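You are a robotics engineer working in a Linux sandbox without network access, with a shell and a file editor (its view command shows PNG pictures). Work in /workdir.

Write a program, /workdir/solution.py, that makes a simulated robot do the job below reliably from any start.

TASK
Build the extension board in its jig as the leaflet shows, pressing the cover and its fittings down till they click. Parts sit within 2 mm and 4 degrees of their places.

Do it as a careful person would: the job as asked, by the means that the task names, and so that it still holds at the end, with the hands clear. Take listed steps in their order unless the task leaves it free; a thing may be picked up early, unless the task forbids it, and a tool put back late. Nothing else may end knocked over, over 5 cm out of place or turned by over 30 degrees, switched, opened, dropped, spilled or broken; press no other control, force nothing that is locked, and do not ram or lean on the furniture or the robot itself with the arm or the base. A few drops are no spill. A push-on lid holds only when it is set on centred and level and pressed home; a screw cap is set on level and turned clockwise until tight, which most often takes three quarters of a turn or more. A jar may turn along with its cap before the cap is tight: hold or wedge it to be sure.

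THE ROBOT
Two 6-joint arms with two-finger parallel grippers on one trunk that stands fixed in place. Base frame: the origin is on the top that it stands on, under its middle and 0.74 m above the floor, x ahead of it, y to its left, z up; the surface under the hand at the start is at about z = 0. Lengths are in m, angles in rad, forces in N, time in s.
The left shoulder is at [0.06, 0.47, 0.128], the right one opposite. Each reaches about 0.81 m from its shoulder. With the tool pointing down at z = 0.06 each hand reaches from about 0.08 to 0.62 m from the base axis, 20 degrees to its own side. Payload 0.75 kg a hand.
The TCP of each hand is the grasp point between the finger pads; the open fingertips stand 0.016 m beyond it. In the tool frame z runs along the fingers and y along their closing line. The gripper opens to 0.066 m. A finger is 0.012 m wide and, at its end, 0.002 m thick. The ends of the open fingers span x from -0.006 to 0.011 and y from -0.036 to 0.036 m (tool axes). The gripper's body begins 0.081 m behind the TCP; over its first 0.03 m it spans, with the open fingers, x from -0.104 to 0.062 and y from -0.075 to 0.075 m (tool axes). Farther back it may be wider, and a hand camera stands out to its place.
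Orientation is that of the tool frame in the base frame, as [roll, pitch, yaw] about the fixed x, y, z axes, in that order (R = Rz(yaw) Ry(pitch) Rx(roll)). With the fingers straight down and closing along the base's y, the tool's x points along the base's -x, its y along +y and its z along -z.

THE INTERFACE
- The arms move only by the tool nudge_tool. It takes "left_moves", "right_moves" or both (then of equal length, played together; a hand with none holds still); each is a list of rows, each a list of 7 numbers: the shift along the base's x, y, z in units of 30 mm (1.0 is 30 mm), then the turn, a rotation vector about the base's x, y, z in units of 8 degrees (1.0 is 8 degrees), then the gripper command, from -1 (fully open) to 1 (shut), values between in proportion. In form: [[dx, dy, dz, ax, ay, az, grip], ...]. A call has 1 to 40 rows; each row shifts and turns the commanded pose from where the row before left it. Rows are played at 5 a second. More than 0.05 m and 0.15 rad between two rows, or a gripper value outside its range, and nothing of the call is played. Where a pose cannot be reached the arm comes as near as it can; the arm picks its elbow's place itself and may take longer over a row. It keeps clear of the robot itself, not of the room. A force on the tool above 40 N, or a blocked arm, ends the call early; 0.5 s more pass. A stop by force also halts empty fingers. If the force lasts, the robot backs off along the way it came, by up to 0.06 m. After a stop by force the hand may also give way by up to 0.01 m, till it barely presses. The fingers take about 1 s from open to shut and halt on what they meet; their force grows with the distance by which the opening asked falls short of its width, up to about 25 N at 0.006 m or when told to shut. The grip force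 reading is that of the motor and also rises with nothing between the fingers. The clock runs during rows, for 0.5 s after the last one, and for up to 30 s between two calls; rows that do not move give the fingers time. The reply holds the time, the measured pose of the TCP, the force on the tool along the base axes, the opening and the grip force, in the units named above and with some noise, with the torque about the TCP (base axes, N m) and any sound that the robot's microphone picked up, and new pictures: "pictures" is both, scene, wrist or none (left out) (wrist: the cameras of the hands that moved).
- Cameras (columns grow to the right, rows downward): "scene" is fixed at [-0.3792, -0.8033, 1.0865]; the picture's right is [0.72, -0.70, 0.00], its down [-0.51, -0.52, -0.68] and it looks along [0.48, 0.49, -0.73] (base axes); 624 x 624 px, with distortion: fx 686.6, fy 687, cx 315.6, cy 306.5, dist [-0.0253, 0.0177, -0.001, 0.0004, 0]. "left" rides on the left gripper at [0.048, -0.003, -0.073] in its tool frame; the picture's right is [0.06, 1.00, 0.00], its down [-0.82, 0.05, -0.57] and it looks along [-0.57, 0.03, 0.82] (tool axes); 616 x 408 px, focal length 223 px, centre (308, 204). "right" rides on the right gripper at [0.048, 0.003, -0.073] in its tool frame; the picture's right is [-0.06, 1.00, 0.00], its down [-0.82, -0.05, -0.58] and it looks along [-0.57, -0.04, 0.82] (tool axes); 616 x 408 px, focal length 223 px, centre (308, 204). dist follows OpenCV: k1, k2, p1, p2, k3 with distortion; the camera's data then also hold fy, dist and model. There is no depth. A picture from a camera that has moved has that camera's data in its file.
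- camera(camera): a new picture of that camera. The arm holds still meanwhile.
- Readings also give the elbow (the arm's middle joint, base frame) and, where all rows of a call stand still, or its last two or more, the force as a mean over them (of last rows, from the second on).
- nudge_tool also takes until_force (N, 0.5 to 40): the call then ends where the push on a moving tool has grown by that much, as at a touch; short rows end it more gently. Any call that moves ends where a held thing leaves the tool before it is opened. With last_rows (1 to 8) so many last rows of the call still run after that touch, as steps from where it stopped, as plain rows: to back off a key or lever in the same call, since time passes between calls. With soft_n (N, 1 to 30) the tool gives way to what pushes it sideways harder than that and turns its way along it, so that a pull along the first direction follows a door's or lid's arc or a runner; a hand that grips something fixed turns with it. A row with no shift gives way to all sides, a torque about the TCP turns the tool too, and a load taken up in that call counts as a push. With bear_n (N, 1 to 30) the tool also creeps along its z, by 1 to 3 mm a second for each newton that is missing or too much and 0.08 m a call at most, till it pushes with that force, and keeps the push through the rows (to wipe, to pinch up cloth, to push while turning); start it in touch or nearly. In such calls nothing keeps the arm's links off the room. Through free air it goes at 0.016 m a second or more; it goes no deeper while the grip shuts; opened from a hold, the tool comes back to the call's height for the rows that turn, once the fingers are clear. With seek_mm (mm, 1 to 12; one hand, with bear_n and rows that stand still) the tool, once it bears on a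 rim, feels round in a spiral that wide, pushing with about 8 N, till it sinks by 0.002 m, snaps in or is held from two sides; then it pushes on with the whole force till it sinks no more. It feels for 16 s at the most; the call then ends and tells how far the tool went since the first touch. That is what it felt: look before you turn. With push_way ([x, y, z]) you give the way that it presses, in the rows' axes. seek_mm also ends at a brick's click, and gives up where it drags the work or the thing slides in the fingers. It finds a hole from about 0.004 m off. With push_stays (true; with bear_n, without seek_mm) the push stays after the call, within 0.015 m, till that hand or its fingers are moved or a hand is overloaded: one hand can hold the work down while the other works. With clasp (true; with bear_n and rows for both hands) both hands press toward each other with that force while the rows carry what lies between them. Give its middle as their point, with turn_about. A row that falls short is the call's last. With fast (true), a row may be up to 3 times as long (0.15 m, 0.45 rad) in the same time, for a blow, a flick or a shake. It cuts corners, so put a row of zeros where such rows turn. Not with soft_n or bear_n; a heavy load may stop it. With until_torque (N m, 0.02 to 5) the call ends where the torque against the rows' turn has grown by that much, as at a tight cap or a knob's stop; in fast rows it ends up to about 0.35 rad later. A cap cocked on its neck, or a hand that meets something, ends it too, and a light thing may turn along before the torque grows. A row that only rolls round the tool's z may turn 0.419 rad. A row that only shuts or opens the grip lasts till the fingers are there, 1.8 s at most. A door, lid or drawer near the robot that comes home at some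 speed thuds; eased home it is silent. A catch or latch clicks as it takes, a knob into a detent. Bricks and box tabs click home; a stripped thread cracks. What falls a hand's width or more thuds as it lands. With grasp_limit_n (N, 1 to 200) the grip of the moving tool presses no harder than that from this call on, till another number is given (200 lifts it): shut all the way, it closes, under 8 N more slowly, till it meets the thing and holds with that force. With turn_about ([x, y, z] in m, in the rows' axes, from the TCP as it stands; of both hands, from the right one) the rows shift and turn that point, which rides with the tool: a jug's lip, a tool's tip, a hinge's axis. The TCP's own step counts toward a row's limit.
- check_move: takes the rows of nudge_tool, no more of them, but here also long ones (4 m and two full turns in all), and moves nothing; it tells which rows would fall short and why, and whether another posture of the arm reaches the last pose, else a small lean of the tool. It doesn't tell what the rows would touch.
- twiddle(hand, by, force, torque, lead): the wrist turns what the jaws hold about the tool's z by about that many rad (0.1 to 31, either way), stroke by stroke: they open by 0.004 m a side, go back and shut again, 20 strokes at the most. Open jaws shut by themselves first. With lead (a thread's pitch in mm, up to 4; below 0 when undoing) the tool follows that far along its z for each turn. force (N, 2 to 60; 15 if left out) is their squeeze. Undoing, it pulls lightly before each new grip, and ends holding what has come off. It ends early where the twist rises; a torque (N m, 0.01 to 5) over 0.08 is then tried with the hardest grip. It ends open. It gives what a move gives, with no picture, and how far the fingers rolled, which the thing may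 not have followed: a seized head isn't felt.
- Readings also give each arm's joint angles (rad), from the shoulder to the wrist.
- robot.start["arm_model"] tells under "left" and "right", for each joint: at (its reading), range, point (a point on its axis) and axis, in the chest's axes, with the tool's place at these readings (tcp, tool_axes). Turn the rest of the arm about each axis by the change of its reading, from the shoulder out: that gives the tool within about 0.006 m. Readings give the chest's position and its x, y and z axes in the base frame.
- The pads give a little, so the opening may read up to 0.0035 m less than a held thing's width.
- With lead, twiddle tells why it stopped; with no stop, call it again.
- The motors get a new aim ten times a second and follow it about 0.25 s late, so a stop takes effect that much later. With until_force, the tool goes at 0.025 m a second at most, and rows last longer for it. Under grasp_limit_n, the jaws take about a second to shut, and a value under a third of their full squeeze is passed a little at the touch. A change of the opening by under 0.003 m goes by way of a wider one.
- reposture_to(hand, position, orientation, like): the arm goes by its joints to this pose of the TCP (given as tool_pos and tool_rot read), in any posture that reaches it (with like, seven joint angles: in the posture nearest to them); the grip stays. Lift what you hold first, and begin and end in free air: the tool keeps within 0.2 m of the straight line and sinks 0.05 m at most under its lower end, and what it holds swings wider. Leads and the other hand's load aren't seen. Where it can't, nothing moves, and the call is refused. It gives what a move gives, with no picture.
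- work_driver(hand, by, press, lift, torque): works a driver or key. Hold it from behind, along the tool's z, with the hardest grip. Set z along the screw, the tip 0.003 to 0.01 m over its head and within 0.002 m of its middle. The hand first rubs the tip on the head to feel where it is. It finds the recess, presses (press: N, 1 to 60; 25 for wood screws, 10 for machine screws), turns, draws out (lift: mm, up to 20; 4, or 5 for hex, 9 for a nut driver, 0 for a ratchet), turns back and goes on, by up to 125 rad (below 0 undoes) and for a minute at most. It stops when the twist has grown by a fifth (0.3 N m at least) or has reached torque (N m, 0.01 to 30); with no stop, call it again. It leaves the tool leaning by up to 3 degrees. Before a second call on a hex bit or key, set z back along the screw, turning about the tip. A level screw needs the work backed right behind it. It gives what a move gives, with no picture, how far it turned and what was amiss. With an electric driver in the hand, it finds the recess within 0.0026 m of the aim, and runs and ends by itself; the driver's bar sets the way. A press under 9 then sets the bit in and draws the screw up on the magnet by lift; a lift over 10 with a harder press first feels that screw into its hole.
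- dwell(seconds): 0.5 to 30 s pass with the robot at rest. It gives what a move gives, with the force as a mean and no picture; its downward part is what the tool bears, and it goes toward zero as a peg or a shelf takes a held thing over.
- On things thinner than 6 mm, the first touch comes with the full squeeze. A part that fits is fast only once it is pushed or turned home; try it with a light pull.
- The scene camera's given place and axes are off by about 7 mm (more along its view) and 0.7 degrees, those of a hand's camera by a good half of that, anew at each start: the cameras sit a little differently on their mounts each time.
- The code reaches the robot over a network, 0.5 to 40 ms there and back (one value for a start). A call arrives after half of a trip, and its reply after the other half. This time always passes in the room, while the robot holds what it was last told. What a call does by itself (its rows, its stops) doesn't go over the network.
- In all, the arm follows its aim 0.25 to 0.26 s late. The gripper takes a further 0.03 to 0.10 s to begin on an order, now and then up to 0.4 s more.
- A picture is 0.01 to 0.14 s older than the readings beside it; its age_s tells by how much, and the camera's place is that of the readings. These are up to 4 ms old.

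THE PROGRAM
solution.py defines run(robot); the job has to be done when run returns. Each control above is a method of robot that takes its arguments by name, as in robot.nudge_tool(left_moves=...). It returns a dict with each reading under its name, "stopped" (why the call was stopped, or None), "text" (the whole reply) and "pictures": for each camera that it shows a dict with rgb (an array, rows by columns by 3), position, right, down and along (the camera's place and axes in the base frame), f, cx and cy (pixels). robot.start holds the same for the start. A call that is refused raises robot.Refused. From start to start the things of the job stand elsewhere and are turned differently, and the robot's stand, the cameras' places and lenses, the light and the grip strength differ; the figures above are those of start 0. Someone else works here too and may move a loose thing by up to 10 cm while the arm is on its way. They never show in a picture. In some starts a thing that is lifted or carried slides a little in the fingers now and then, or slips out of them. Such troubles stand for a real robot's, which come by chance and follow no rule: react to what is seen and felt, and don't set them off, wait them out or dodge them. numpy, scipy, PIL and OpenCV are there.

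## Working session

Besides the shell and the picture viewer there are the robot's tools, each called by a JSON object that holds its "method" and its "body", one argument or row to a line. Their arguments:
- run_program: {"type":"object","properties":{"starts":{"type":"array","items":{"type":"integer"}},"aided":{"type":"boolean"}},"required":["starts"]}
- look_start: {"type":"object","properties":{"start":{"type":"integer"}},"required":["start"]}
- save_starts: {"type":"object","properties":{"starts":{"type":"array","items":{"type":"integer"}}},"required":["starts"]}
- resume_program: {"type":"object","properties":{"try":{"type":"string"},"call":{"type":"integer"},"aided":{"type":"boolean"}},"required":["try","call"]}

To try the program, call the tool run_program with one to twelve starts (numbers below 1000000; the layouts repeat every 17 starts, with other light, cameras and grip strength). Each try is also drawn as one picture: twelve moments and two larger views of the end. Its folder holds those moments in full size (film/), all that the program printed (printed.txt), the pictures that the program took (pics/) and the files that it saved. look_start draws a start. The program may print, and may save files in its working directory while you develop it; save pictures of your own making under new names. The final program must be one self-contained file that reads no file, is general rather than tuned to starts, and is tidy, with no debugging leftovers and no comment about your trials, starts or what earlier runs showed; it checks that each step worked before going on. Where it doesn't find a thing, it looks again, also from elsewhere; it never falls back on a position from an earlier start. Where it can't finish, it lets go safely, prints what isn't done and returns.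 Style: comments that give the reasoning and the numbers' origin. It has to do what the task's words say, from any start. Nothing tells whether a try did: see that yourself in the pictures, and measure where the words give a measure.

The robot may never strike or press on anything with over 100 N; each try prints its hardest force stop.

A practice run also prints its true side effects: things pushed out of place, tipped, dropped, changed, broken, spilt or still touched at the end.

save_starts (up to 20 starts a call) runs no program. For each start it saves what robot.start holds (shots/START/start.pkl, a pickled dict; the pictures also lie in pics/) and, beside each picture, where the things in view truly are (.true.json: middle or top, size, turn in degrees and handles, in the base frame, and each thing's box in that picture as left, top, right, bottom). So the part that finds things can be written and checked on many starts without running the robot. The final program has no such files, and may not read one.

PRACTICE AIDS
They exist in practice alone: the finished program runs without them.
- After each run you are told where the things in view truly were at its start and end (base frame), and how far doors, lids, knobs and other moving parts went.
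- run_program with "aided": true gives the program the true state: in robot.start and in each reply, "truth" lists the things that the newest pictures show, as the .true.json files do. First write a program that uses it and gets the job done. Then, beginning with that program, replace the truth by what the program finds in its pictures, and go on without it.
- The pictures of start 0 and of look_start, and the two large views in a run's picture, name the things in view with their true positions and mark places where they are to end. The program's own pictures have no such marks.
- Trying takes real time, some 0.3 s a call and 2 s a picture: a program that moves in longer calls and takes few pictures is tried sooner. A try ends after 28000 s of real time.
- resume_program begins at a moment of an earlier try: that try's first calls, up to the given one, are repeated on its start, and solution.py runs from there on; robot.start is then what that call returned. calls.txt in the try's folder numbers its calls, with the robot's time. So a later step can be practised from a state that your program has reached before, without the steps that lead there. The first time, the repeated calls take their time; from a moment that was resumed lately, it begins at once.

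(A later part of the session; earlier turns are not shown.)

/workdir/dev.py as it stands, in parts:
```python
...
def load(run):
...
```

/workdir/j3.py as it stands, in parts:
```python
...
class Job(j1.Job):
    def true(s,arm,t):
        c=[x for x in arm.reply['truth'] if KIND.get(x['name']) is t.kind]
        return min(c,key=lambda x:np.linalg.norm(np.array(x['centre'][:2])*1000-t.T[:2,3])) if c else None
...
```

```bash
cd /workdir && export OMP_NUM_THREADS=1 && cat w1.py; python w1.py 027_start33 69 137 139 142 147 158 raw small; sed -n 1,150p src/i_search.py
```

```text
"""w1.py RUN calls... : logged pictures with the believed poses drawn in."""
import sys; from rv import *
NAMES={k.name:k for k in SOUGHT}
def show(run,calls,out='v/a.png',cols=2,scale=1.3,draw=True):
    L=dev.load(run); ims=[]
    for v in views(run):
        if v.i in calls:
            note=L[min(v.i+1,len(L)-1)][3]
            items=[(NAMES[n].mesh,inv(v.camera)@T) for n,T,s in note[2] if n!='leaflet'] if draw else []
            im=overlay(v,items,scale); cv2.putText(im,str(v.i),(3,18),0,.6,(0,255,255),2); ims.append(im)
    tile(ims,cols,out)
if __name__=='__main__':
    a=sys.argv[2:]; show(sys.argv[1],[int(x) for x in a if x.isdigit()],draw='raw' not in a,cols=3 if 'small' in a else 2,scale=.85 if 'small' in a else 1.3)
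from h_room import *
#<
# ---------------------------------------------------------------------------------------------
# Finding things. A pose is judged by probes: points on the thing's top, which should show its
# colours where nothing known explains them, and points round it, which should show what is known.
# ---------------------------------------------------------------------------------------------

def likeness(pixels, colour, ceiling=np.inf, slack=0.07, darkest=0.5, brightest=1.7):
    """1 for pixels that have this colour in some light; 0.6 where the hue is `slack` rad off.

    A channel that is at the `ceiling` may be brighter in truth, and so says nothing about the light.
    """
    free = colour * (pixels < ceiling)
    scale = np.clip(((pixels * free).sum(-1) + brightest) / ((colour * free).sum(-1) + 1), darkest, brightest)
    miss = ((pixels - np.minimum(scale[..., None] * colour, ceiling)) ** 2).sum(-1)
    return np.exp(-0.5 * miss / (16 + slack ** 2 * (pixels ** 2).sum(-1)))


def command(camera, places, radius=0):
    """How well a camera makes out things at these places: 0 too far or too slanting, 1 well."""
    way = camera[:3, 3] - places[:, :3]
    distance = np.linalg.norm(way, axis=1)
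    return np.clip(np.minimum((560 + radius / 2 - distance) / 160, (way[:, 2] / distance - 0.45) / 0.3), 0, 1)


class Rest:
    """One way for a thing to lie on a level surface: `T` is its pose over the point (0, 0, 0)."""

    def __init__(self, kind, turn):
        corners = kind.mesh.corners @ turn.T
        low, high = corners.min(0), corners.max(0)
        self.kind, self.upright = kind, turn[2, 2] > 0.9
        self.T = pose(-np.r_[(low + high)[:2] / 2, low[2]], turn)
        half, self.top = (high - low)[:2] / 2, (high - low)[2]
        self.radius = np.linalg.norm(half)
        pitch = np.clip(self.radius / 100, 0.25, 0.7)  # about 200 pixels to its length
        eye = View.from_above(pitch)
        grid = np.stack(np.meshgrid(*[np.arange(-h, h) for h in half / pitch + 2]), -1)
        colour, depth, owner = eye.cast([(kind.mesh, inv(eye.camera) @ self.T)], grid.reshape(-1, 2))
        self.palette, label = np.unique(colour.round(), axis=0, return_inverse=True)
        label = label.reshape(grid.shape[:2])
        inner = ndimage.distance_transform_edt(ndimage.morphological_gradient(label, 2) == 0) * pitch
        # Probes keep off the blurred borders, and small patches of colour get more than their share.
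        height = np.where(owner == 0, eye.camera[2, 3] - depth, np.inf)
        weight = (np.minimum(inner + pitch / 2, 3).ravel() ** 2 * np.exp(np.minimum(height, 25) / 20)
                  * (height < 85) * (likeness(colour, TABLE, slack=0.02, darkest=0.3) < 0.9))
        weight /= np.sqrt(np.bincount(label.ravel(), weight) + 1e-9)[label.ravel()]
        chosen = np.searchsorted(np.cumsum(weight), (np.arange(PROBES) + 0.5) / PROBES * weight.sum())
        self.probes = carry(eye.camera, eye.rays(grid.reshape(-1, 2)[chosen]) * depth[chosen, None])
        self.labels = label.ravel()[chosen]
        # Each place round it is probed at its foot's height and at its top's: one of them is in sight.
        outline = oblong(*(2 * half + 8), 0, radius=min(half.min(), 6) + 3)
        run = np.r_[0, np.cumsum(np.linalg.norm(outline - np.roll(outline, -1, 0), axis=1))]
        ring = np.transpose([np.interp(np.arange(RING) / RING * run[-1], run, np.r_[c, c[0]]) for c in outline.T])
        self.points = np.vstack([self.probes, ring, ring + Z * min(self.top, 30)])

    def place(self, T):
        """(x, y, z, yaw) of the spot that the thing lies on at pose T."""
        spot = T @ inv(self.T)
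        return np.r_[spot[:3, 3], yaw_of(spot)]


PROBES, RING = 80, 24


@functools.cache
def rests_of(kind):
    """Upright first, then the ways in which a part may have fallen. Long ones don't stand on end."""
    turns = [0 * X]
    if kind.grips:
        turns += [X * QUARTER, X * np.pi]
    if kind.grips and kind.turns != ROUND:
        turns += [-X * QUARTER] + [Y * QUARTER, -Y * QUARTER] * int(kind.radius < 50)
    return [Rest(kind, rot(turn)) for turn in turns]


class Search:
    """Looks for things in one picture. `plain` is how well the known explains each pixel."""

    def __init__(self, view, room):
        self.view, self.room, self.scene = view, room, []
        self.random = np.random.default_rng(0)
        self.blind = view.hidden.copy()
        self.plain = likeness(view.rgb, np.float32(TABLE), view.ceiling, 0.033, 0.42)
        self.plain *= (view.rgb >= view.ceiling).sum(2) < 2  # those may as well belong to a white part
        v, u = np.nonzero((self.plain < 0.7) & ~self.blind)
        eye, feet = view.camera[:3, 3], view.ground(np.c_[u, v], 0)
        for x, y, radius, height in FIXTURES:
            # The point of each ray, below the fixture's top, that comes nearest to its axis.
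            way, off = eye[:2] - feet[:, :2], [x, y] - feet[:, :2]
            share = np.clip((way * off).sum(1) / (way * way).sum(1), 0, min(height / eye[2], 1))
            self.blind[v, u] |= np.hypot(*(off - share[:, None] * way).T) < radius + 5
        # The robot's outline is known only roughly, so whatever dark adjoins it is left out too.
        self.blind |= ndimage.binary_dilation(self.blind, iterations=12, mask=(view.rgb.max(2) < 75) & (self.plain < 0.7))
        self.spots, self.matches = np.nonzero((self.plain < 0.7) & ~self.blind), {}
        # Floor and walls lie outside the hull of the table's colour.
        table = cv2.findNonZero(cv2.erode(np.uint8((self.plain > 0.7) & ~self.blind), np.ones((7, 7))))
        self.table = np.zeros(self.blind.shape, np.uint8)
        if table is not None:
            cv2.fillConvexPoly(self.table, cv2.convexHull(table), 1)

    def match(self, colour):
        if tuple(colour) not in self.matches:
            self.matches[tuple(colour)] = likeness(self.view.rgb[self.spots], colour, self.view.ceiling)
        return self.matches[tuple(colour)]

    def explain(self, items):
        """Takes in meshes with their poses in the camera, so that only what is new stands out."""
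        view, (height, width) = self.view, self.blind.shape
        self.scene = self.scene + items
        grid = np.stack(np.meshgrid(np.arange(0, width, 2), np.arange(0, height, 2)), -1) + 0.5
        corners = view.project(np.vstack([carry(T, mesh.corners) for mesh, T in items]))
        inside = ((grid > corners.min(0) - 2) & (grid < corners.max(0) + 2)).all(-1)
        if not inside.any():
            return
        colour, owner = np.tile(np.float32(TABLE), inside.shape + (1,)), np.full(inside.shape, -1)
        colour[inside], _, owner[inside] = view.cast(items, grid[inside])
        near = cv2.resize(cv2.dilate(np.uint8(owner >= 0), np.ones((5, 5))), (width, height)) > 0
        if items[0][0] is LEAFLET.mesh:  # its drawings of the parts must not be taken for them
            self.blind |= near
            return
        tinted = colour.copy()
        for index in range(len(items)):  # the light and the exposure tint each thing a little
            own = (owner == index) & ~self.blind[::2, ::2]
            if own.sum() > 200:
                gain = np.median(view.rgb[::2, ::2][own] / colour[own], axis=0) + 0.01
                tinted[owner == index] *= np.clip(gain / gain.mean(), 0.85, 1.15) * np.clip(gain.mean(), 0.7, 1.4)
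        colour, tinted = (cv2.resize(image, (width, height)) for image in (colour, tinted))
        v, u = (index[near[self.spots]] for index in self.spots)
        for image, dv, du in ((colour, 0, 0), *((tinted, *step) for step in ((0, 0), (2, 0), (-2, 0), (0, 2), (0, -2)))):
            drawn = image[np.clip(v + dv, 0, height - 1), np.clip(u + du, 0, width - 1)]
            self.plain[v, u] = np.maximum(self.plain[v, u], likeness(view.rgb[v, u], drawn, view.ceiling, 0.06, 0.3, 1.6))
        self.plain[v, u] = np.maximum(self.plain[v, u], view.rgb[v, u].max(1) < 35)  # deep shadow

    def pixels(self, rest, places):
        """For each place (x, y, z, yaw), the rest's points as flat pixel indices, and which show."""
        view, (x, y, z) = self.view, np.float32(rest.points.T)
        place = np.float32(places).T[..., None]
        c, s = np.cos(place[3]), np.sin(place[3])
        world = (place[0] + c * x - s * y, place[1] + s * x + c * y, place[2] + z)
        right, down, along = (row[3] + sum(a * b for a, b in zip(row, world))
                              for row in np.float32(inv(view.camera)[:3]))
        scale = np.float32(view.f) / np.maximum(along, 1)
        u, v = (np.int32(a * scale + np.float32(middle + 0.5)) for a, middle in zip((right, down), view.centre))
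        shown = (u > 0) & (u < view.size[0]) & (v > 0) & (v < view.size[1])
        index = (v * view.size[0] + u) * shown
        return index, shown & ~self.blind.ravel()[index]

    def judge(self, rest, gains, places):
        """Each place's score, at most 1, and the share of its points that are in sight."""
```

View /workdir/v/a.png

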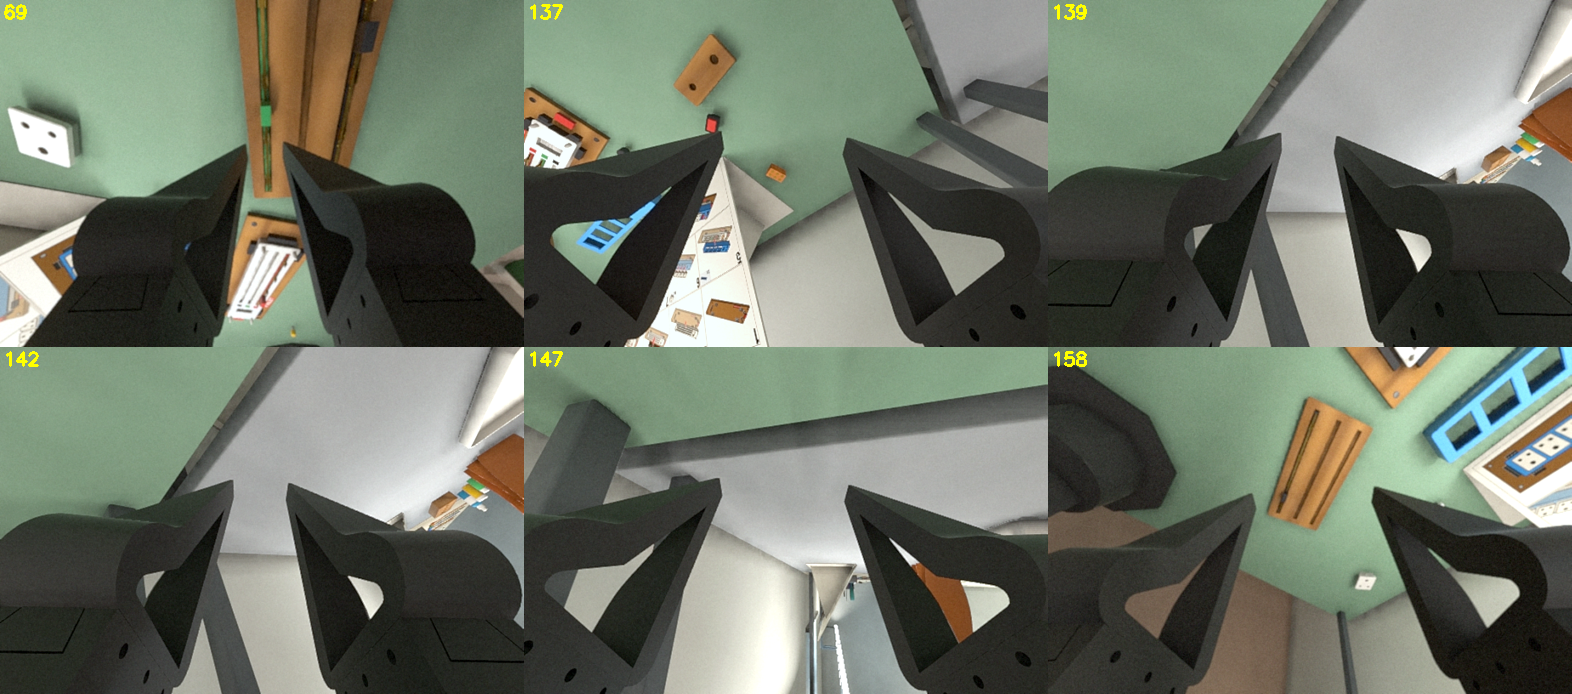

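```bash
cd /workdir && python - <<'E'
import cv2,numpy as np,dev
ims=[]
for s in (33,29,30,34,35,40):
    L=dev.load(f'027_start{s}'); im=L[0][2]['pictures']['scene']['rgb'][...,::-1].copy(); im=cv2.resize(im,(520,520),interpolation=cv2.INTER_AREA); cv2.putText(im,str(s),(3,18),0,.6,(0,255,255),2); ims.append(im)
cv2.imwrite('v/a.png',np.vstack([np.hstack(ims[:3]),np.hstack(ims[3:])]))
E
python - <<'E'
import glob,json,numpy as np,collections
P=collections.defaultdict(list)
for s in range(17):
    seen={}
    for f in glob.glob(f'/workdir/shots/{s}/**/*.true.json',recursive=True):
        d=json.load(open(f)); d=d if isinstance(d,list) else d.get('things') or d
        for t in d:
            c=t.get('centre') or t.get('middle') or t.get('top')
            if c: seen[(t['name'],tuple(c))]=np.array(c)*1000
    for (n,_),c in seen.items(): P[n].append(c)
for n,c in P.items(): c=np.array(c); print(n,len(c),c.min(0),c.max(0))
E
```

```text
white lower shell 17 [154.  92.  11.] [338. 391.  11.]
red contact strip 17 [ 118. -490.   12.] [ 609. -220.   17.]
green contact strip 17 [  44. -547.   12.] [ 620. -145.   17.]
black contact strip 17 [  85. -520.   12.] [ 511. -174.   17.]
terminal block 17 [94. 43. 10.] [592. 513.  10.]
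blue cover 17 [303. -75.  14.] [446.  77.  14.]
socket insert 68 [  33. -579.   10.] [610.  23.  10.]
switch module 17 [137.  38.  11.] [512. 488.  11.]
fuse holder 16 [207. 102.  11.] [471. 482.  11.]
pilot lens 16 [ 75. -12.  10.] [593. 491.  10.]
strip stand 17 [ 230. -375.    6.] [ 373. -252.    6.]
leaflet 16 [499. -67. 133.] [622. 138. 133.]
small parts stand 17 [305. 295.   7.] [405. 395.   7.]
```

View /workdir/v/a.png

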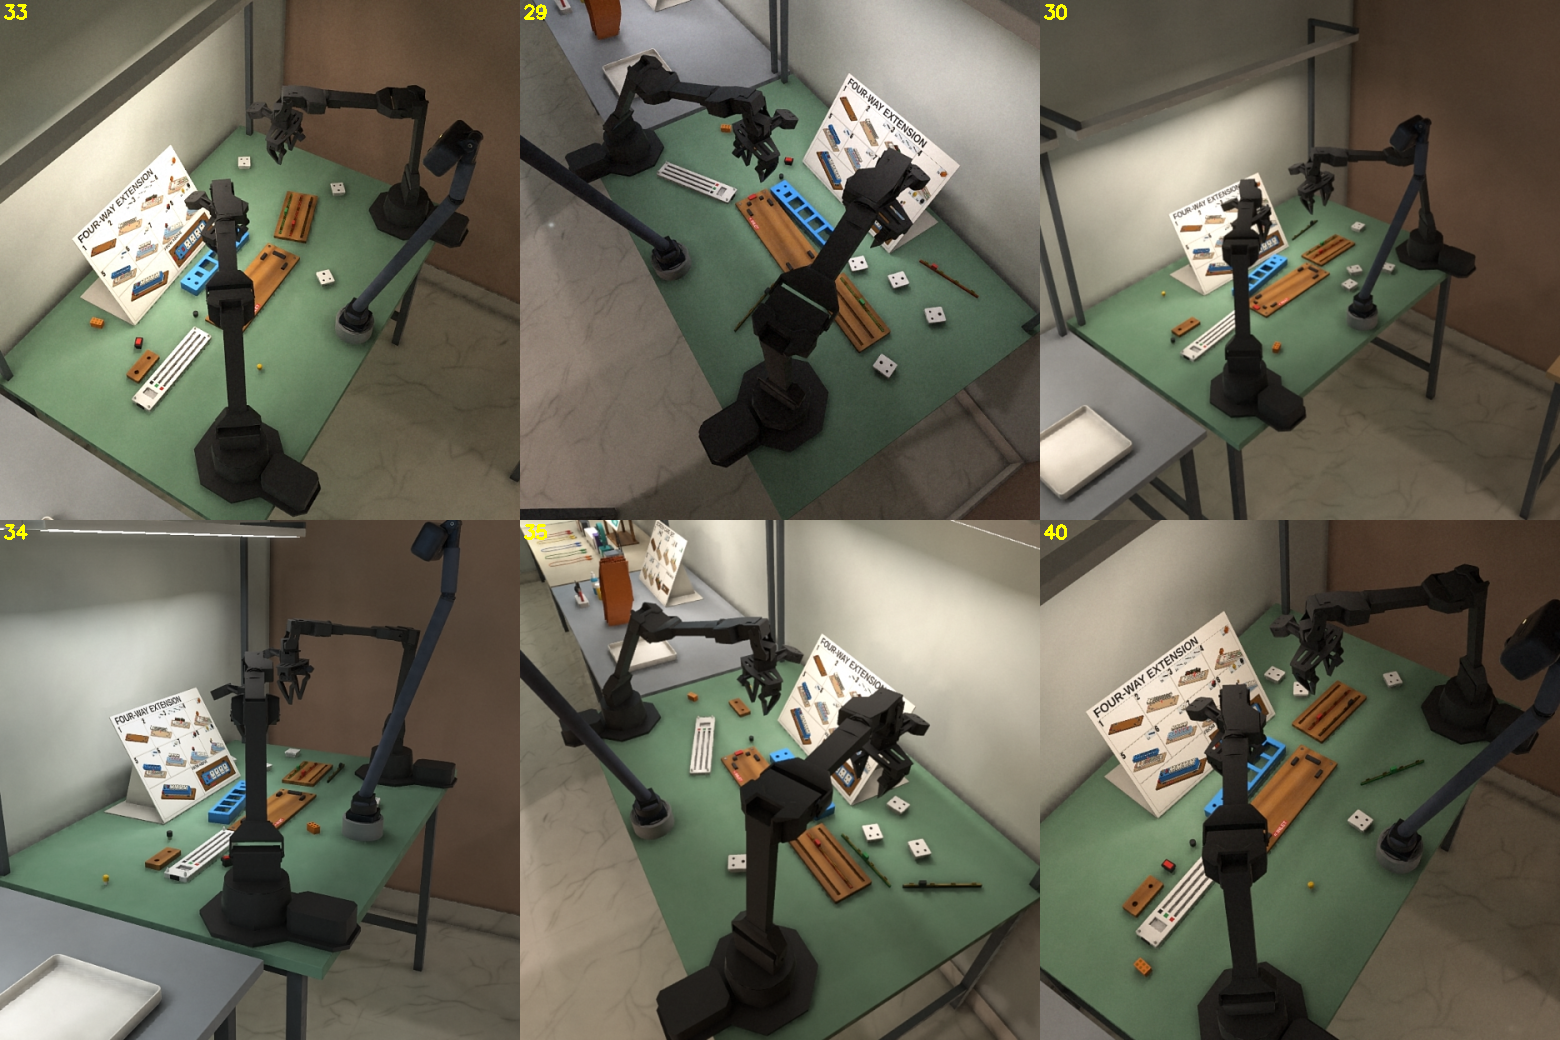

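```bash
cd /workdir && wc -l src/* && cat src/k_job.py
```

```text
      0 src/__pycache__
     85 src/a_geom.py
     85 src/b_mesh.py
    192 src/c_models.py
    257 src/d_vision.py
     38 src/e_kinematics.py
    224 src/f_arm.py
     72 src/g_calibration.py
    292 src/h_room.py
    209 src/i_search.py
    312 src/j_lookout.py
    472 src/k_job.py
   2238 totalwc: src/__pycache__: Is a directory
```

```bash
cd /workdir && cat src/h_room.py src/j_lookout.py
```

```text
from g_calibration import *
#<
# ---------------------------------------------------------------------------------------------
# The room as boxes, the hand as points, and the choice of grasps and ways that keep them apart.
# ---------------------------------------------------------------------------------------------

NEAR = 20       # mm beyond which an obstacle is of no concern
CRUISE = 40     # least height of a travelling hand: over any loose part, wherever it was put
LET_GO = 6      # mm by which the fingers open to leave a part in its place
# What stands of the robot on the table, as (x, y, radius, height): the mast, and for each arm its
# base plate and column.
FIXTURES = ((0, 0, 58, 110), (-25, 0, 57, 600),
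            (40, 470, 108, 24), (60, 470, 72, 180), (40, -470, 108, 24), (60, -470, 72, 180))
# The robot itself keeps its hands out of this space round each column's foot, as check_move tells.
SHUNNED = ((65, 470, 109, 78), (65, -470, 109, 78))


class Thing:
    """One object with its best known pose."""

    def __init__(self, rest, T):
        self.kind, self.rest, self.T = rest.kind, rest, T
        self.sighting = None     # the best one: (arm, joint angles, pose in the camera)
        self.distance = np.inf   # from which that was taken
        self.merit = 0           # how well it has matched at best
        self.confirmed = None, 0  # the last picture that it was fitted to, and how well it matched
        self.lead = 0            # by how much its present turn has matched better than any other
        self.doubt = None        # if it may lie tilted: the covariance of its pose, in the base frame
        self.seat = None         # its pose in the board's frame, once it is built in


def box_points(low, high, spacing):
    """Points on the edges and faces of a box."""
    axes = [np.linspace(a, b, int((b - a) / spacing) + 2) for a, b in zip(low, high)]
    points = np.stack(np.meshgrid(*axes), -1).reshape(-1, 3)
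    return points[((points == low) | (points == high)).any(1)]


# The gripper's rail, its two camera brackets and the wrist, within the stated outline.
GRIPPER = np.vstack([box_points(low, high, 22) for low, high in (
    ((-28, -76, -111), (28, 76, -66)), ((-104, -26, -125), (64, 26, -72)), ((-45, -45, -230), (45, 45, -125)))])


@functools.lru_cache(64)
def hand_points(gap):
    points = [GRIPPER]
    for side, (mesh, place) in zip(FINGERS, finger_body(gap)):
        root, tip = carry(place, mesh.faces[0][0][::-1]), carry(place, mesh.faces[-1][0])
        for share in (0, 0.07, 0.14, 0.22, 0.31, 0.42, 0.55, 0.75, 1):
            ring = tip + share * (root - tip)
            points += [ring, (ring + np.roll(ring, 1, 0)) / 2]
        points.append(carriage_corners(gap, side))
    return np.vstack(points)


def load_points(kind):
    return box_points(kind.mesh.low, kind.mesh.high, 14)


def overlap(a, b):
    """Whether two parts are taken to lie deep in each other."""
    def share(inner, outer):
        mesh, points = outer.kind.mesh, carry(inv(outer.T) @ inner.T @ inv(inner.rest.T), inner.rest.probes - 3 * Z)
        return ((points > mesh.low - 3) & (points < mesh.high + 1)).all(1).mean()

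    stacked = a.kind is not b.kind and (a.kind in (SHELL, COVER) or b.kind in (SHELL, COVER))
    return bool(a.kind.grips and b.kind.grips) and not stacked and max(share(a, b), share(b, a)) > 0.4


class Room:
    def __init__(self):
        self.things, self.random = [], np.random.default_rng(0)

    @staticmethod
    def holds(points, margin=0):
        """Whether these points lie on the stretch of table that the arms serve."""
        return (np.abs(points[:, 0] - 320) < 350 + margin) & (np.abs(points[:, 1]) < 740 + margin)

    def loose(self, kind):
        return [thing for thing in self.things if thing.kind is kind and thing.seat is None]

    def built(self):
        return [thing for thing in self.things if thing.seat is not None]

    def height(self, points, kind):
        """The height at which a part's foot would rest at these points."""
        height = np.zeros(len(points))
        for thing in self.things if kind.grips else ():
            if thing.kind in (STAND, BLOCK, JIG) or thing.kind in (SHELL, COVER) and thing.seat is not None:
                low, high = thing.kind.mesh.blocks[0]
                local = carry(inv(thing.T), points[:, :3])[:, :2]
                over = ((local > low[:2]) & (local < high[:2])).all(1)
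                sunk = (SLOT if thing.kind is STAND and kind in STRIPS.values()
                        else kind.depth if thing.kind is BLOCK and kind.turns == ROUND else 0)
                height[over] = np.maximum(height[over], thing.T[2, 3] + high[2] - sunk)
        return height

    def dropped(self, kind, T):
        """The pose in which a part comes to lie from T: over all else, with its middle lowest."""
        mesh = kind.mesh
        middle = carry(T, (mesh.low + mesh.high) / 2)
        points = np.vstack([carry(T, mesh.corners + share * (mesh.successors - mesh.corners)) - middle
                            for share in np.arange(0, 1, min(12 / kind.radius, 0.5))])
        # A brush of 1.5 mm with an edge may be an error of the position, so the part is shrunk by that.
        inner = (points @ T[:3, :3] * (1 - 3 / (mesh.high - mesh.low))) @ T[:3, :3].T + middle
        sky = View.from_above(1)
        below = [(thing.kind.mesh, inv(sky.camera) @ thing.T) for thing in self.things
                 if thing.kind is not LEAFLET and (thing.kind is not kind or thing.seat is not None)]
        ground = np.maximum(sky.camera[2, 3] - sky.cast(below, sky.project(carry(inv(sky.camera), inner)))[1], 0)
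        z, a, b = optimize.linprog([1, 0, 0], -np.c_[np.ones(len(points)), points[:, :2]], points[:, 2] - ground,
                                   bounds=[(0, None), (-0.6, 0.6), (-0.6, 0.6)]).x
        return pose(np.r_[middle[:2], z], rot(np.arctan([b, -a, 0]))) @ pose(-middle) @ T

    def obstacles(self, skip=()):
        """Boxes, some with rounded upright edges: (pose of the middle, half size, rounding)."""
        boxes = [(flat(x, y), (0, 0, height), radius) for x, y, radius, height in FIXTURES + SHUNNED]
        for thing in self.things:
            if thing.kind is LEAFLET:  # its leaning face and its prop, 8 mm thicker than they are
                face = thing.T @ pose(turn=rot(-X * LEAFLET_LEAN))
                boxes += [(face @ pose((0, 5, 153)), (218, 13, 161), 0),
                          (thing.T @ pose((0, 140, 0)), (218, 61, 150), 0)]
            elif thing not in skip:
                boxes += [(thing.T @ pose((low + high) / 2), (high - low) / 2, 0)
                          for low, high in thing.kind.mesh.blocks]
        return Obstacles(boxes)

    def free_spots(self, thing, rest):
        """Poses on bare table near a thing, with 25 mm round it for the fingers."""
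        corners = carry(rest.T, thing.kind.mesh.corners)
        half = np.r_[corners.max(0)[:2] + 15, 0]
        ground, obstacles = box_points(5 * Z - half, 5 * Z + half, 12), self.obstacles([thing])
        places = [(x, y) for x in range(120, 500, 30) for y in range(-570, 571, 30)]
        spots = []
        for x, y in sorted(places, key=lambda place: np.linalg.norm(thing.T[:2, 3] - place)):
            yaw = self.random.uniform(0, np.pi)
            for turn in (yaw, yaw + QUARTER):
                if (obstacles.gaps(carry(flat(x, y, 0, turn), ground))[1:] > 10).all():
                    spots += [flat(x, y, 0, turn + half_turn) @ rest.T for half_turn in (0, np.pi)]
            if len(spots) >= (80 if rest.upright else 8):
                break
        return spots


class Obstacles:
    def __init__(self, boxes):
        poses, self.halves, self.roundings = (np.array(column, float) for column in zip(*boxes))
        self.turns, self.middles = poses[:, :3, :3], poses[:, :3, 3]
        self.extents = np.einsum("bij,bj->bi", np.abs(self.turns), self.halves) + NEAR + self.roundings[:, None]

    def gaps(self, points):
        """The points' least distance from the table and from each box near them."""
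        gaps, low, high = [points[:, 2].min()], points.min(0), points.max(0)
        for b in np.flatnonzero(((self.middles - self.extents < high) & (self.middles + self.extents > low)).all(1)):
            near = points[(np.abs(points - self.middles[b]) < self.extents[b]).all(1)]
            if len(near):
                out = np.abs((near - self.middles[b]) @ self.turns[b]) - self.halves[b]
                side = (np.hypot(*np.maximum(out[:, :2], 0).T) + np.minimum(out[:, :2].max(1), 0)
                        - self.roundings[b])
                out = np.c_[side, out[:, 2]]
                gaps.append((np.hypot(*np.maximum(out, 0).T) + np.minimum(out.max(1), 0)).min())
        return np.array(gaps)

    def crowding(self, points):
        """A cost that is slight for gaps over 4 mm and grows steeply as they close."""
        return np.exp(np.minimum((2 - self.gaps(points)) / 1.2, 12)).sum()


def raised(T, height):
    return pose(Z * height) @ T


def joint_path(arm, corners):
    """Joint angles through these postures, in rows of at most 25 mm and 0.11 rad."""
    path = []
    for a, b in zip(corners, corners[1:]):
        poses = [arm.tool_at(a + share * (b - a)) for share in np.linspace(0, 1, 5)]
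        steps = np.array([to_twist(inv(p) @ q) for p, q in zip(poses, poses[1:])])
        count = int(4 * max(np.linalg.norm(steps[:, :3], axis=1).max() / 25,
                            np.linalg.norm(steps[:, 3:], axis=1).max() / 0.11) + 0.99)
        path += [a + (b - a) * k / count for k in range(1, count + 1)]
    return path or corners[-1:]


def plan_way(arm, goal, obstacles, points):
    """The shortest of many ways to a pose that keeps `points` of the tool 15 mm off everything."""
    random = np.random.default_rng(0)

    def clearance(path):
        cloud = np.vstack([carry(arm.tool_at(q), points) for q in path])
        return min(obstacles.gaps(cloud).min(), cloud[:, 2].min() - CRUISE + 15)

    def above(T, q, height):
        higher = arm.joints(arm.within_reach(raised(T, height))) if height > 0 else q
        return q + wrap(higher - q)

    # From close quarters the way leads straight up first; into them, straight down.
    ends = (arm.tool, arm.q), (goal, arm.joints(goal))
    clear = [max((above(T, q, height) for height in range(0, 90, 10)), key=lambda q: min(clearance([q]), 12))
             for T, q in ends]
    wanted, heights = min(15, clearance(clear) - 2), [arm.tool_at(q)[2, 3] for q in clear]
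    ways = [clear]
    for level in min(heights) + np.arange(0, 200, 12):
        up, down = (above(T, q, max(level, height) - T[2, 3]) for (T, q), height in zip(ends, heights))
        ways.append([up, down])
        for _ in range(12):
            # Detours, with the wrist's roll done early, late or at a spot where a long part has room.
            waist = (up[0] + down[0]) / 2 + random.uniform(-1, 1) * (abs(up[0] - down[0]) / 2 + 0.3)
            place = arm.shoulder * [1, 1, 0] + rot(Z * waist) @ [random.uniform(190, 520), 0, level]
            via = arm.joints(arm.within_reach(pose(place, DOWN)))
            rolls = [np.r_[via[:5], up[5] + share * (down[5] - up[5])]
                     for share in np.sort(np.clip(random.uniform(-0.7, 1.7, 2), 0, 1))]
            ways.append([up, *rolls, down])

    def length(corners):
        places = [arm.tool_at(q)[:3, 3] for q in (clear[0], *corners, clear[1])]
        return np.linalg.norm(np.diff(places, axis=0) * [1, 1, 2], axis=1).sum()

    best = (-np.inf, None)
    for corners in sorted(ways, key=length):
        room = clearance(joint_path(arm, [clear[0], *corners, clear[1]]))
        best = max(best, (room, corners), key=lambda entry: entry[0])
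        if best[0] >= wanted:
            break
    if best[0] < min(wanted, 3):
        raise Setback(f"the {arm.hand} arm has no clear way")
    return joint_path(arm, [arm.q, *best[1], ends[1][1]])


class Grasp:
    """One way to hold a part: `tool` is the tool's pose in the part's frame."""

    def __init__(self, tips, turn, width, lean, cost):
        self.width, self.cost = width, cost
        self.tool = pose(tips, rot(Z * turn) @ rot(Y * lean) @ DOWN) @ pose(-FINGERTIP)


@functools.cache
def grasps_of(kind, upright):
    """An upright part is held as it will be built in; a fallen one anyhow, by its upper part."""
    if upright:
        slides = np.array([0, -0.5, 0.5, -1, 1]) * kind.slide if kind.slide else [0]
        # The corner of a leaning fingertip, 5 mm from its middle, hangs lower.
        return [Grasp(kind.grip_at + [slide, 0, 5 * abs(np.sin(lean))], turn + flip, width, lean, (slide / 35) ** 2)
                for turn, width in kind.grips for flip in (0, np.pi)
                for lean in np.arange(-36, 37, 6) * DEG for slide in slides]
    grips = [(QUARTER, 16)] if kind in STRIPS.values() else kind.grips  # a strip's tab, by its ends
    return [Grasp(kind.grip_at + 4 * Z - rot(Z * (turn + flip)) @ rot(Y * lean) @ Z * depth,
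                  turn + flip, width, lean, cost)
            for turn, width in grips for flip in (0, np.pi) for lean in np.arange(-180, 180, 5) * DEG
            for depth, cost in ((3, 0), (1, 1.5), (-1, 5))]


def strain(arm, T):
    """A cost for leaning, for working near a joint's end, and for doing again what has gone wrong."""
    lean = np.pi - tilt_of(T)
    if lean > 56 * DEG:  # the gripper's body would meet the table
        return np.inf
    spare = min(arm.spare(T), arm.spare(raised(T, 30)))
    repeats = sum(np.linalg.norm((T - other)[:2, 3]) < 70 and np.trace(T[:3, :3] @ other[:3, :3].T) > 2.85
                  for other in arm.mishaps)  # a trace of 2.85 is a turn of 22 degrees
    return np.inf if spare < 0.03 else 0.06 / spare + (lean / (17 * DEG)) ** 2 + 0.4 * repeats ** 3


Transfer = collections.namedtuple("Transfer", "cost arm grasp opening target")


def plan_transfer(arms, thing, targets, obstacles, kept=None):
    """The best way to bring a thing to one of `targets`. The grasp of the `kept` one is preferred."""
    options = []
    for arm, grasp in itertools.product(arms, grasps_of(thing.kind, thing.rest.upright)):
        cost = grasp.cost + strain(arm, thing.T @ grasp.tool) - (bool(kept) and kept[1:3] == (arm, grasp))
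        if cost < np.inf:
            options += [(cost + strain(arm, T @ grasp.tool), arm, grasp, T) for T in targets]

    @functools.cache
    def taking(grasp):
        """The fingers like 6 mm a side for coming down, and make do with 3.5."""
        openings = [(penalty, min(grasp.width + extra, WIDEST)) for extra, penalty in ((12, 0), (7, 0.7))]
        return min((penalty + obstacles.crowding(carry(thing.T @ grasp.tool, hand_points(opening))), opening)
                   for penalty, opening in openings)

    best = Transfer(np.inf, None, None, None, None)
    for cost, arm, grasp, T in sorted(options, key=lambda option: option[0]):
        if cost >= best.cost:
            break
< truncated lines 286-372 >
...h.view, rest.kind
        seen, height = inv(view.camera) @ T, (T @ inv(rest.T))[2, 3]
        give = (5, 8) if askew else (0.5, 0.5) if height > 1 else (0.2, 0.2)  # in height and in tilt
        turn = 1 if kind.turns == ROUND and rest.upright else 20
        # Only large things show their distance better than the calibration knows it.
        doubt = (self.calibration.doubt(view, seen) * (2 if kind.gauge or kind is LEAFLET else 0.3)
                 + reframe(inv(rest.T), spread((30, 30, give[0]), (give[1], give[1], turn))))
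        points = carry(inv(rest.T), rest.probes)
        points = points[view.shows(view.project(carry(seen, points))) | (np.arange(PROBES) % 20 == 0)]
        J = np.transpose([(view.project(carry(seen @ from_twist(step), points))
                           - view.project(carry(seen, points))).ravel() / 1e-4 for step in 1e-4 * np.eye(6)])
        slack = max(3, 1.5 * view.f / np.linalg.norm(seen[:3, 3]))
        doubt = np.linalg.inv(np.linalg.inv(doubt) + J.T @ J / len(points) / slack ** 2)
        starts = [T]
        if askew:
            # It may lean on something, and then lies higher and nearer along the line of sight.
            middle, lying = carry(T, points.mean(0)), T
            for _ in range(3):
                sight = middle - view.camera[:3, 3]
                rise = carry(lying, points.mean(0))[2] - middle[2]
                lying = self.room.dropped(kind, pose(sight * rise / sight[2]) @ T)
            starts.append(lying)
        return max((fit_body(view, kind.body, inv(view.camera) @ start, doubt, search.scene) for start in starts),
                   key=lambda fit: fit.quality)

    def fit_again(self, search, thing):
        """One picture says little about a tilted thing along its line of sight; earlier ones fill in."""
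        view = search.view
        seen = inv(view.camera) @ thing.T
        doubt = 2 * reframe(inv(thing.T), thing.doubt) + self.calibration.doubt(view, seen)
        return fit_body(view, thing.kind.body, seen, doubt, search.scene)

    def appraise(self, search, rest, score, T, known=None):
        """Fits a thing at those turns that leave its outline alike. Returns the best, if it convinces.

        If it is a `known` thing, what earlier pictures have told of its turn and its tilt counts too.
        """
        kind, askew, lead = rest.kind, self.askew(rest, T), 0
        count = (4 if kind is SOCKET and abs(rest.T[2, 2]) > 0.9
                 else 2 if kind in (JIG, SHELL, COVER, SWITCH) and rest.upright else 1)
        turns = [T @ about_middle(rest, 2 * np.pi * k / count) for k in range(count)]
        if known:
            turns.sort(key=lambda turn: apart(turn, known.T)[1])
            lead = known.lead * (apart(turns[0], known.T) < [20, 15 * DEG]).all()
        fits = [self.fit_near(search, rest, turn, askew) for turn in turns]
        if known and known.doubt is not None and askew:
            fits[0] = max((self.fit_again(search, known), 0.05), (fits[0], 0), key=lambda e: e[0].quality + e[1])[0]
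        merits = [fit.quality * np.sqrt(fit.count) for fit in fits] + [0]
        merits[0] += lead
        fit, lead = fits[np.argmax(merits[:-1])], np.diff(sorted(merits))[-1]
        # The limits lie between the values of true things and of what they can be mistaken for.
        least, total = {JIG: 0.35, FUSE: 0.45, BLOCK: 0.4}.get(kind, 0.3), 0.8
        if kind in STRIPS.values():  # thin, and its brass glints; only the tab tells which one it is
            least, total = 0.12, 0.62 if kind is STRIPS["black"] else 0.45
            tab = search.view.project(carry(fit.T, kind.grip_at + [[x, 0, z] for x in (-4, 0, 4) for z in (0, 4)]))
            match = likeness(search.view.sample(tab[None])[0], kind.mesh.colours[-1], search.view.ceiling, 0.14, 0.3, 2)
            if (match * search.view.shows(tab)).mean() < 0.35:
                least = np.inf
        if known:  # it has passed them before
            least, total = 0.7 * least, total - 0.1
        good = fit.quality > least and score + fit.quality > total and (kind is not JIG or lead > 1)
        LOG.append(['fit' if good else 'reject', kind.name, rests_of(kind).index(rest), score, fit.quality, fit.count, lead, T[:3, 3]])  #dev
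        # Most things stand upright, so another rest has to match clearly better.
        return Find(score + fit.quality + 0.05 * rest.upright, rest, fit, lead, askew) if good else None

    def adopt(self, search, thing, find):
        view, kind, fit = search.view, thing.kind, find.fit
        seen = turned_like(kind, fit.T, inv(view.camera) @ thing.T) if find.rest.upright else fit.T
        thing.rest, thing.lead = find.rest, find.lead
        thing.doubt = reframe(view.camera @ fit.T, fit.doubt) if find.askew else None
        thing.distance, thing.merit = np.linalg.norm(seen[:3, 3]), max(thing.merit, find.merit)
        thing.confirmed = view, find.merit
        search.explain([(kind.mesh, seen)])
        if kind is JIG:
            self.calibrate(view, fit, "jig")
            return
        thing.sighting = view.arm, view.q, seen
        self.put_down(thing)
        if kind.gauge and not find.askew and thing.T[2, 3] < 1 and fit.quality > 0.45 and fit.count > 40:
            self.calibrate(view, fit, "table")

    def check(self, search, thing, closely):
        """Looks for a known thing near its place. It is forgotten if that place is plainly empty."""
        view, rest, kind = search.view, thing.rest, thing.kind
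        place, seen = rest.place(thing.T)[None], inv(view.camera) @ thing.T
        in_sight, clear = search.pixels(rest, place)[1][0, :PROBES].mean(), command(view.camera, place, rest.radius)[0]
        if in_sight > 0.2 and clear > 0:
            error = np.sqrt(np.trace(self.calibration.doubt(view, seen, "jig")[:3, :3])) if self.jig else 20
            within, finds = min(6 + 1.5 * error + thing.distance / 80 + 6 * (thing.doubt is not None), 40), []
            score, share, T = search.locate(rest, min(0.8 * in_sight, 0.6), thing.T, within)
            shift = np.linalg.norm((rest.place(T) - place[0])[:2]) if score > 0.15 else np.inf
            there = shift < 2.5 * within
            if there:
                found = inv(view.camera) @ T
                if shift < 5 and score > 0.4:
                    seen = found
                if share > 0.3 and (closely or shift > 8 or score < 0.4 or kind.radius > 100
                                    or np.linalg.norm(found[:3, 3]) < 0.85 * thing.distance):
                    finds.append(self.appraise(search, rest, score, T, thing))
                    there = score > 0.5
            if kind.grips and kind.radius > 80 and (closely or score < 0.5):
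                # A long part that has been moved along itself still half matches at its old place.
                other_score, share, T = search.locate(rest, 0.35)
                if other_score > max(score + 0.1, 0.4) and share > 0.3:
                    finds.append(self.appraise(search, rest, other_score, T))
            if closely and kind in self.fallen:  # from afar, its way up and its turn may have been mistaken
                for other in rests_of(kind):
                    score, share, T = search.locate(other, 0.6, flat(*place[0]) @ other.T, within, any_turn=True)
                    if score > 0.25:
                        finds.append(self.appraise(search, other, score, T))
            if any(finds):
                return self.adopt(search, thing, best_of([find for find in finds if find]))
            if not there and in_sight > 0.7 and clear > 0.7 and kind is not JIG:
                probes = carry(seen @ inv(rest.T), rest.probes)
                if (view.cast(search.scene, view.project(probes))[1] > probes[:, 2] - 12).mean() > 0.8:
                    LOG.append(['lost', kind.name, score, share, thing.T[:3, 3]])  #dev
                    return self.room.things.remove(thing)
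        search.explain([(kind.mesh, seen)])

    def discover(self, search, kind):
        """Looks for a thing that is not known yet, and tells whether one was found."""
        least_share, finds = 0.3 if kind is LEAFLET else 0.5 if kind.radius > 100 else 0.75, []
        for rest in self.rests(kind):
            tried = []
            for _ in range(3 if rest.upright else 2):
                score, share, T = search.locate(rest, least_share, tried=tried)
                if score < 0.25:
                    break
                tried.append(T)
                find = share >= least_share and self.appraise(search, rest, score, T)
                # One more than there should be is either one that has been moved, or the truer find.
                if find and (sum(thing.kind is kind for thing in self.room.things) < COUNTS[kind] or any(
                        np.linalg.norm((thing.T - T)[:2, 3]) < 130 or thing.merit < find.merit
                        for thing in self.room.loose(kind))):
                    finds.append(find)
                    break
        if not finds:
            return False
        find = best_of(finds)
        thing = Thing(find.rest, search.view.camera @ find.fit.T)
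        # Two parts cannot fill the same space: the one that matches this picture better is kept.
        for other in [other for other in self.room.things if other.seat is None and overlap(thing, other)]:
            if other.confirmed[0] is search.view and other.confirmed[1] >= find.merit:
                return False
            LOG.append(['lost to overlap', other.kind.name, other.T[:3, 3]])  #dev
            self.room.things.remove(other)
        LOG.append(['new', kind.name, rests_of(kind).index(find.rest), find.merit, thing.T[:3, 3]])  #dev
        self.room.things.append(thing)
        if kind is JIG:
            self.jig, self.calibration.state[-3:] = thing, (*thing.T[:2, 3], yaw_of(thing.T))
        self.adopt(search, thing, find)
        return True

    def register(self, view):
        """Fits the jig with all that is built into it, then the board alone. These poses, unlike the
        calibration's, hold to a few tenths of a millimetre near where the hand is now."""
        built, seen = self.room.built(), inv(view.camera) @ self.calibration.jig
        board = [(thing.kind.mesh, thing.seat) for thing in built]
        fit = fit_body(view, JIG.body + [(mesh, self.play @ seat) for mesh, seat in board], seen,
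                       2 * self.calibration.doubt(view, seen, "jig"), self.scene(view, built + [self.jig]))
        trace('reg', fit.quality, fit.count, tw(inv(seen) @ fit.T))  #dev
        if fit.quality < 0.3 or fit.count < 40:
            return False
        self.calibrate(view, fit, "jig")
        self.set_board(view.camera @ fit.T, view.camera @ fit.T @ self.play)
        if board:
            alone = fit_body(view, board, fit.T @ self.play, spread((0.6, 0.6, 0.3), (0.2, 0.1, 0.25)),
                             self.scene(view, built))
            play = inv(fit.T) @ alone.T
            trace('board', alone.quality, alone.count, tw(play))  #dev
            if alone.quality > 0.3 and alone.count > 100:
                self.play = flat(*np.clip(play[:2, 3], -1.5, 1.5), 0, yaw_of(play))
                self.set_board(self.jig.T, view.camera @ alone.T)
        return True

    def scene(self, view, without):
        return [(thing.kind.mesh, inv(view.camera) @ thing.T) for thing in self.room.things if thing not in without]

    def see_in_hand(self, arm, pushed=False):
        """Measures the held part's pose in the tool, and tells how well the picture matches it.

        The camera cannot tell a part that hangs lower from one shifted toward it. But its weight only
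        lets a part sink and pivot between the pads; it is shifted only when it has been `pushed`.
        """
        view, thing = arm.view(), arm.held[0]
        kind, tips = thing.kind, inv(arm.mount @ arm.anchor) @ pose(FINGERTIP)
        up = arm.tool[2, :3]
        grip = tips @ pose(turn=rot(Y * np.arctan2(-up[0], -up[2])))  # y between the pads, z downward
        if arm.gap < 20:  # between close fingers, a part's top lies in their shadow
            view.toplight = 0.1
        pivot = 5 if pushed or kind.radius > 80 else 1
        held, slid = (fit_body(view, kind.body, arm.anchor, reframe(grip, doubt), self.scene(view, [thing]))
                      for doubt in (spread((0.4, 0.3, 0.2), (0.2, 0.3, 0.6)),
                                    spread((2 if pushed else 0.3, 0.3, 3), (0.3, pivot, 0.7))))
        trace('hand', held.quality, slid.quality, held.count, tw(inv(arm.anchor @ grip) @ held.T @ grip), tw(inv(arm.anchor @ grip) @ slid.T @ grip), arm.gap)  #dev
        if slid.quality > max(held.quality + 0.1, 0.3):
            trace('EV slid')  #dev
            arm.anchor, held = slid.T, slid
        arm.held = thing, arm.mount @ (held.T if held.quality > 0.25 else arm.anchor)
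        arm.carry_along()
        trace('truth', truth_of(thing, arm.reply))  #dev
        return held.quality

    def in_place(self, view, thing):
        """Whether a picture shows a part at its seat or on its catch, and not better somewhere beside."""
        self.register(view)
        kind, seen = thing.kind, inv(view.camera) @ thing.T
        # A part that has caught on a rim has one end up by its depth.
        tilt = min(np.degrees(kind.depth / kind.radius), 12)
        there, beside = (fit_body(view, kind.body, seen, doubt, self.scene(view, [thing])) for doubt in (
            spread((0.5, 0.5, 0.7), (0.4, min(tilt / 12, 0.4), 0.4)), spread((3, 1.5, 4), (4, tilt / 2, tilt / 3))))
        off = np.abs(carry(inv(seen) @ beside.T, kind.mesh.corners) - kind.mesh.corners).max(0)
        trace('seat', kind.name, there.quality, beside.quality, there.count, off, tw(inv(seen) @ there.T), tw(inv(seen) @ beside.T))  #dev
        trace('truth', truth_of(thing, view.arm.reply))  #dev
        best = beside if (off < [3, 3, kind.proud + 1.5 if kind.clicks else 3]).all() else there
        return best.count > 20 and best.quality > max(beside.quality - 0.05, 0.2 if kind in STRIPS.values() else 0.3)

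    def observe(self, view, target=None):
        search, kinds = Search(view, self.room), SOUGHT
        if self.tied:
            if command(view.camera, self.jig.T[None, :3, 3], JIG.radius) > 0:
                self.register(view)
            search.explain([(thing.kind.mesh, inv(view.camera) @ thing.T) for thing in [self.jig] + self.room.built()])
            kinds = [kind for kind in SOUGHT if kind is not JIG]
        for kind in kinds:
            for thing in sorted(self.room.loose(kind), key=lambda thing: thing is target):
                self.check(search, thing, thing is target)
            for _ in range(COUNTS[kind] - sum(thing.kind is kind for thing in self.room.built())):
                if kind in (JIG, LEAFLET) and self.room.loose(kind) or not self.discover(search, kind):
                    break
        for entry in LOG: trace(*entry)  #dev
        LOG.clear()  #dev
        return search
```

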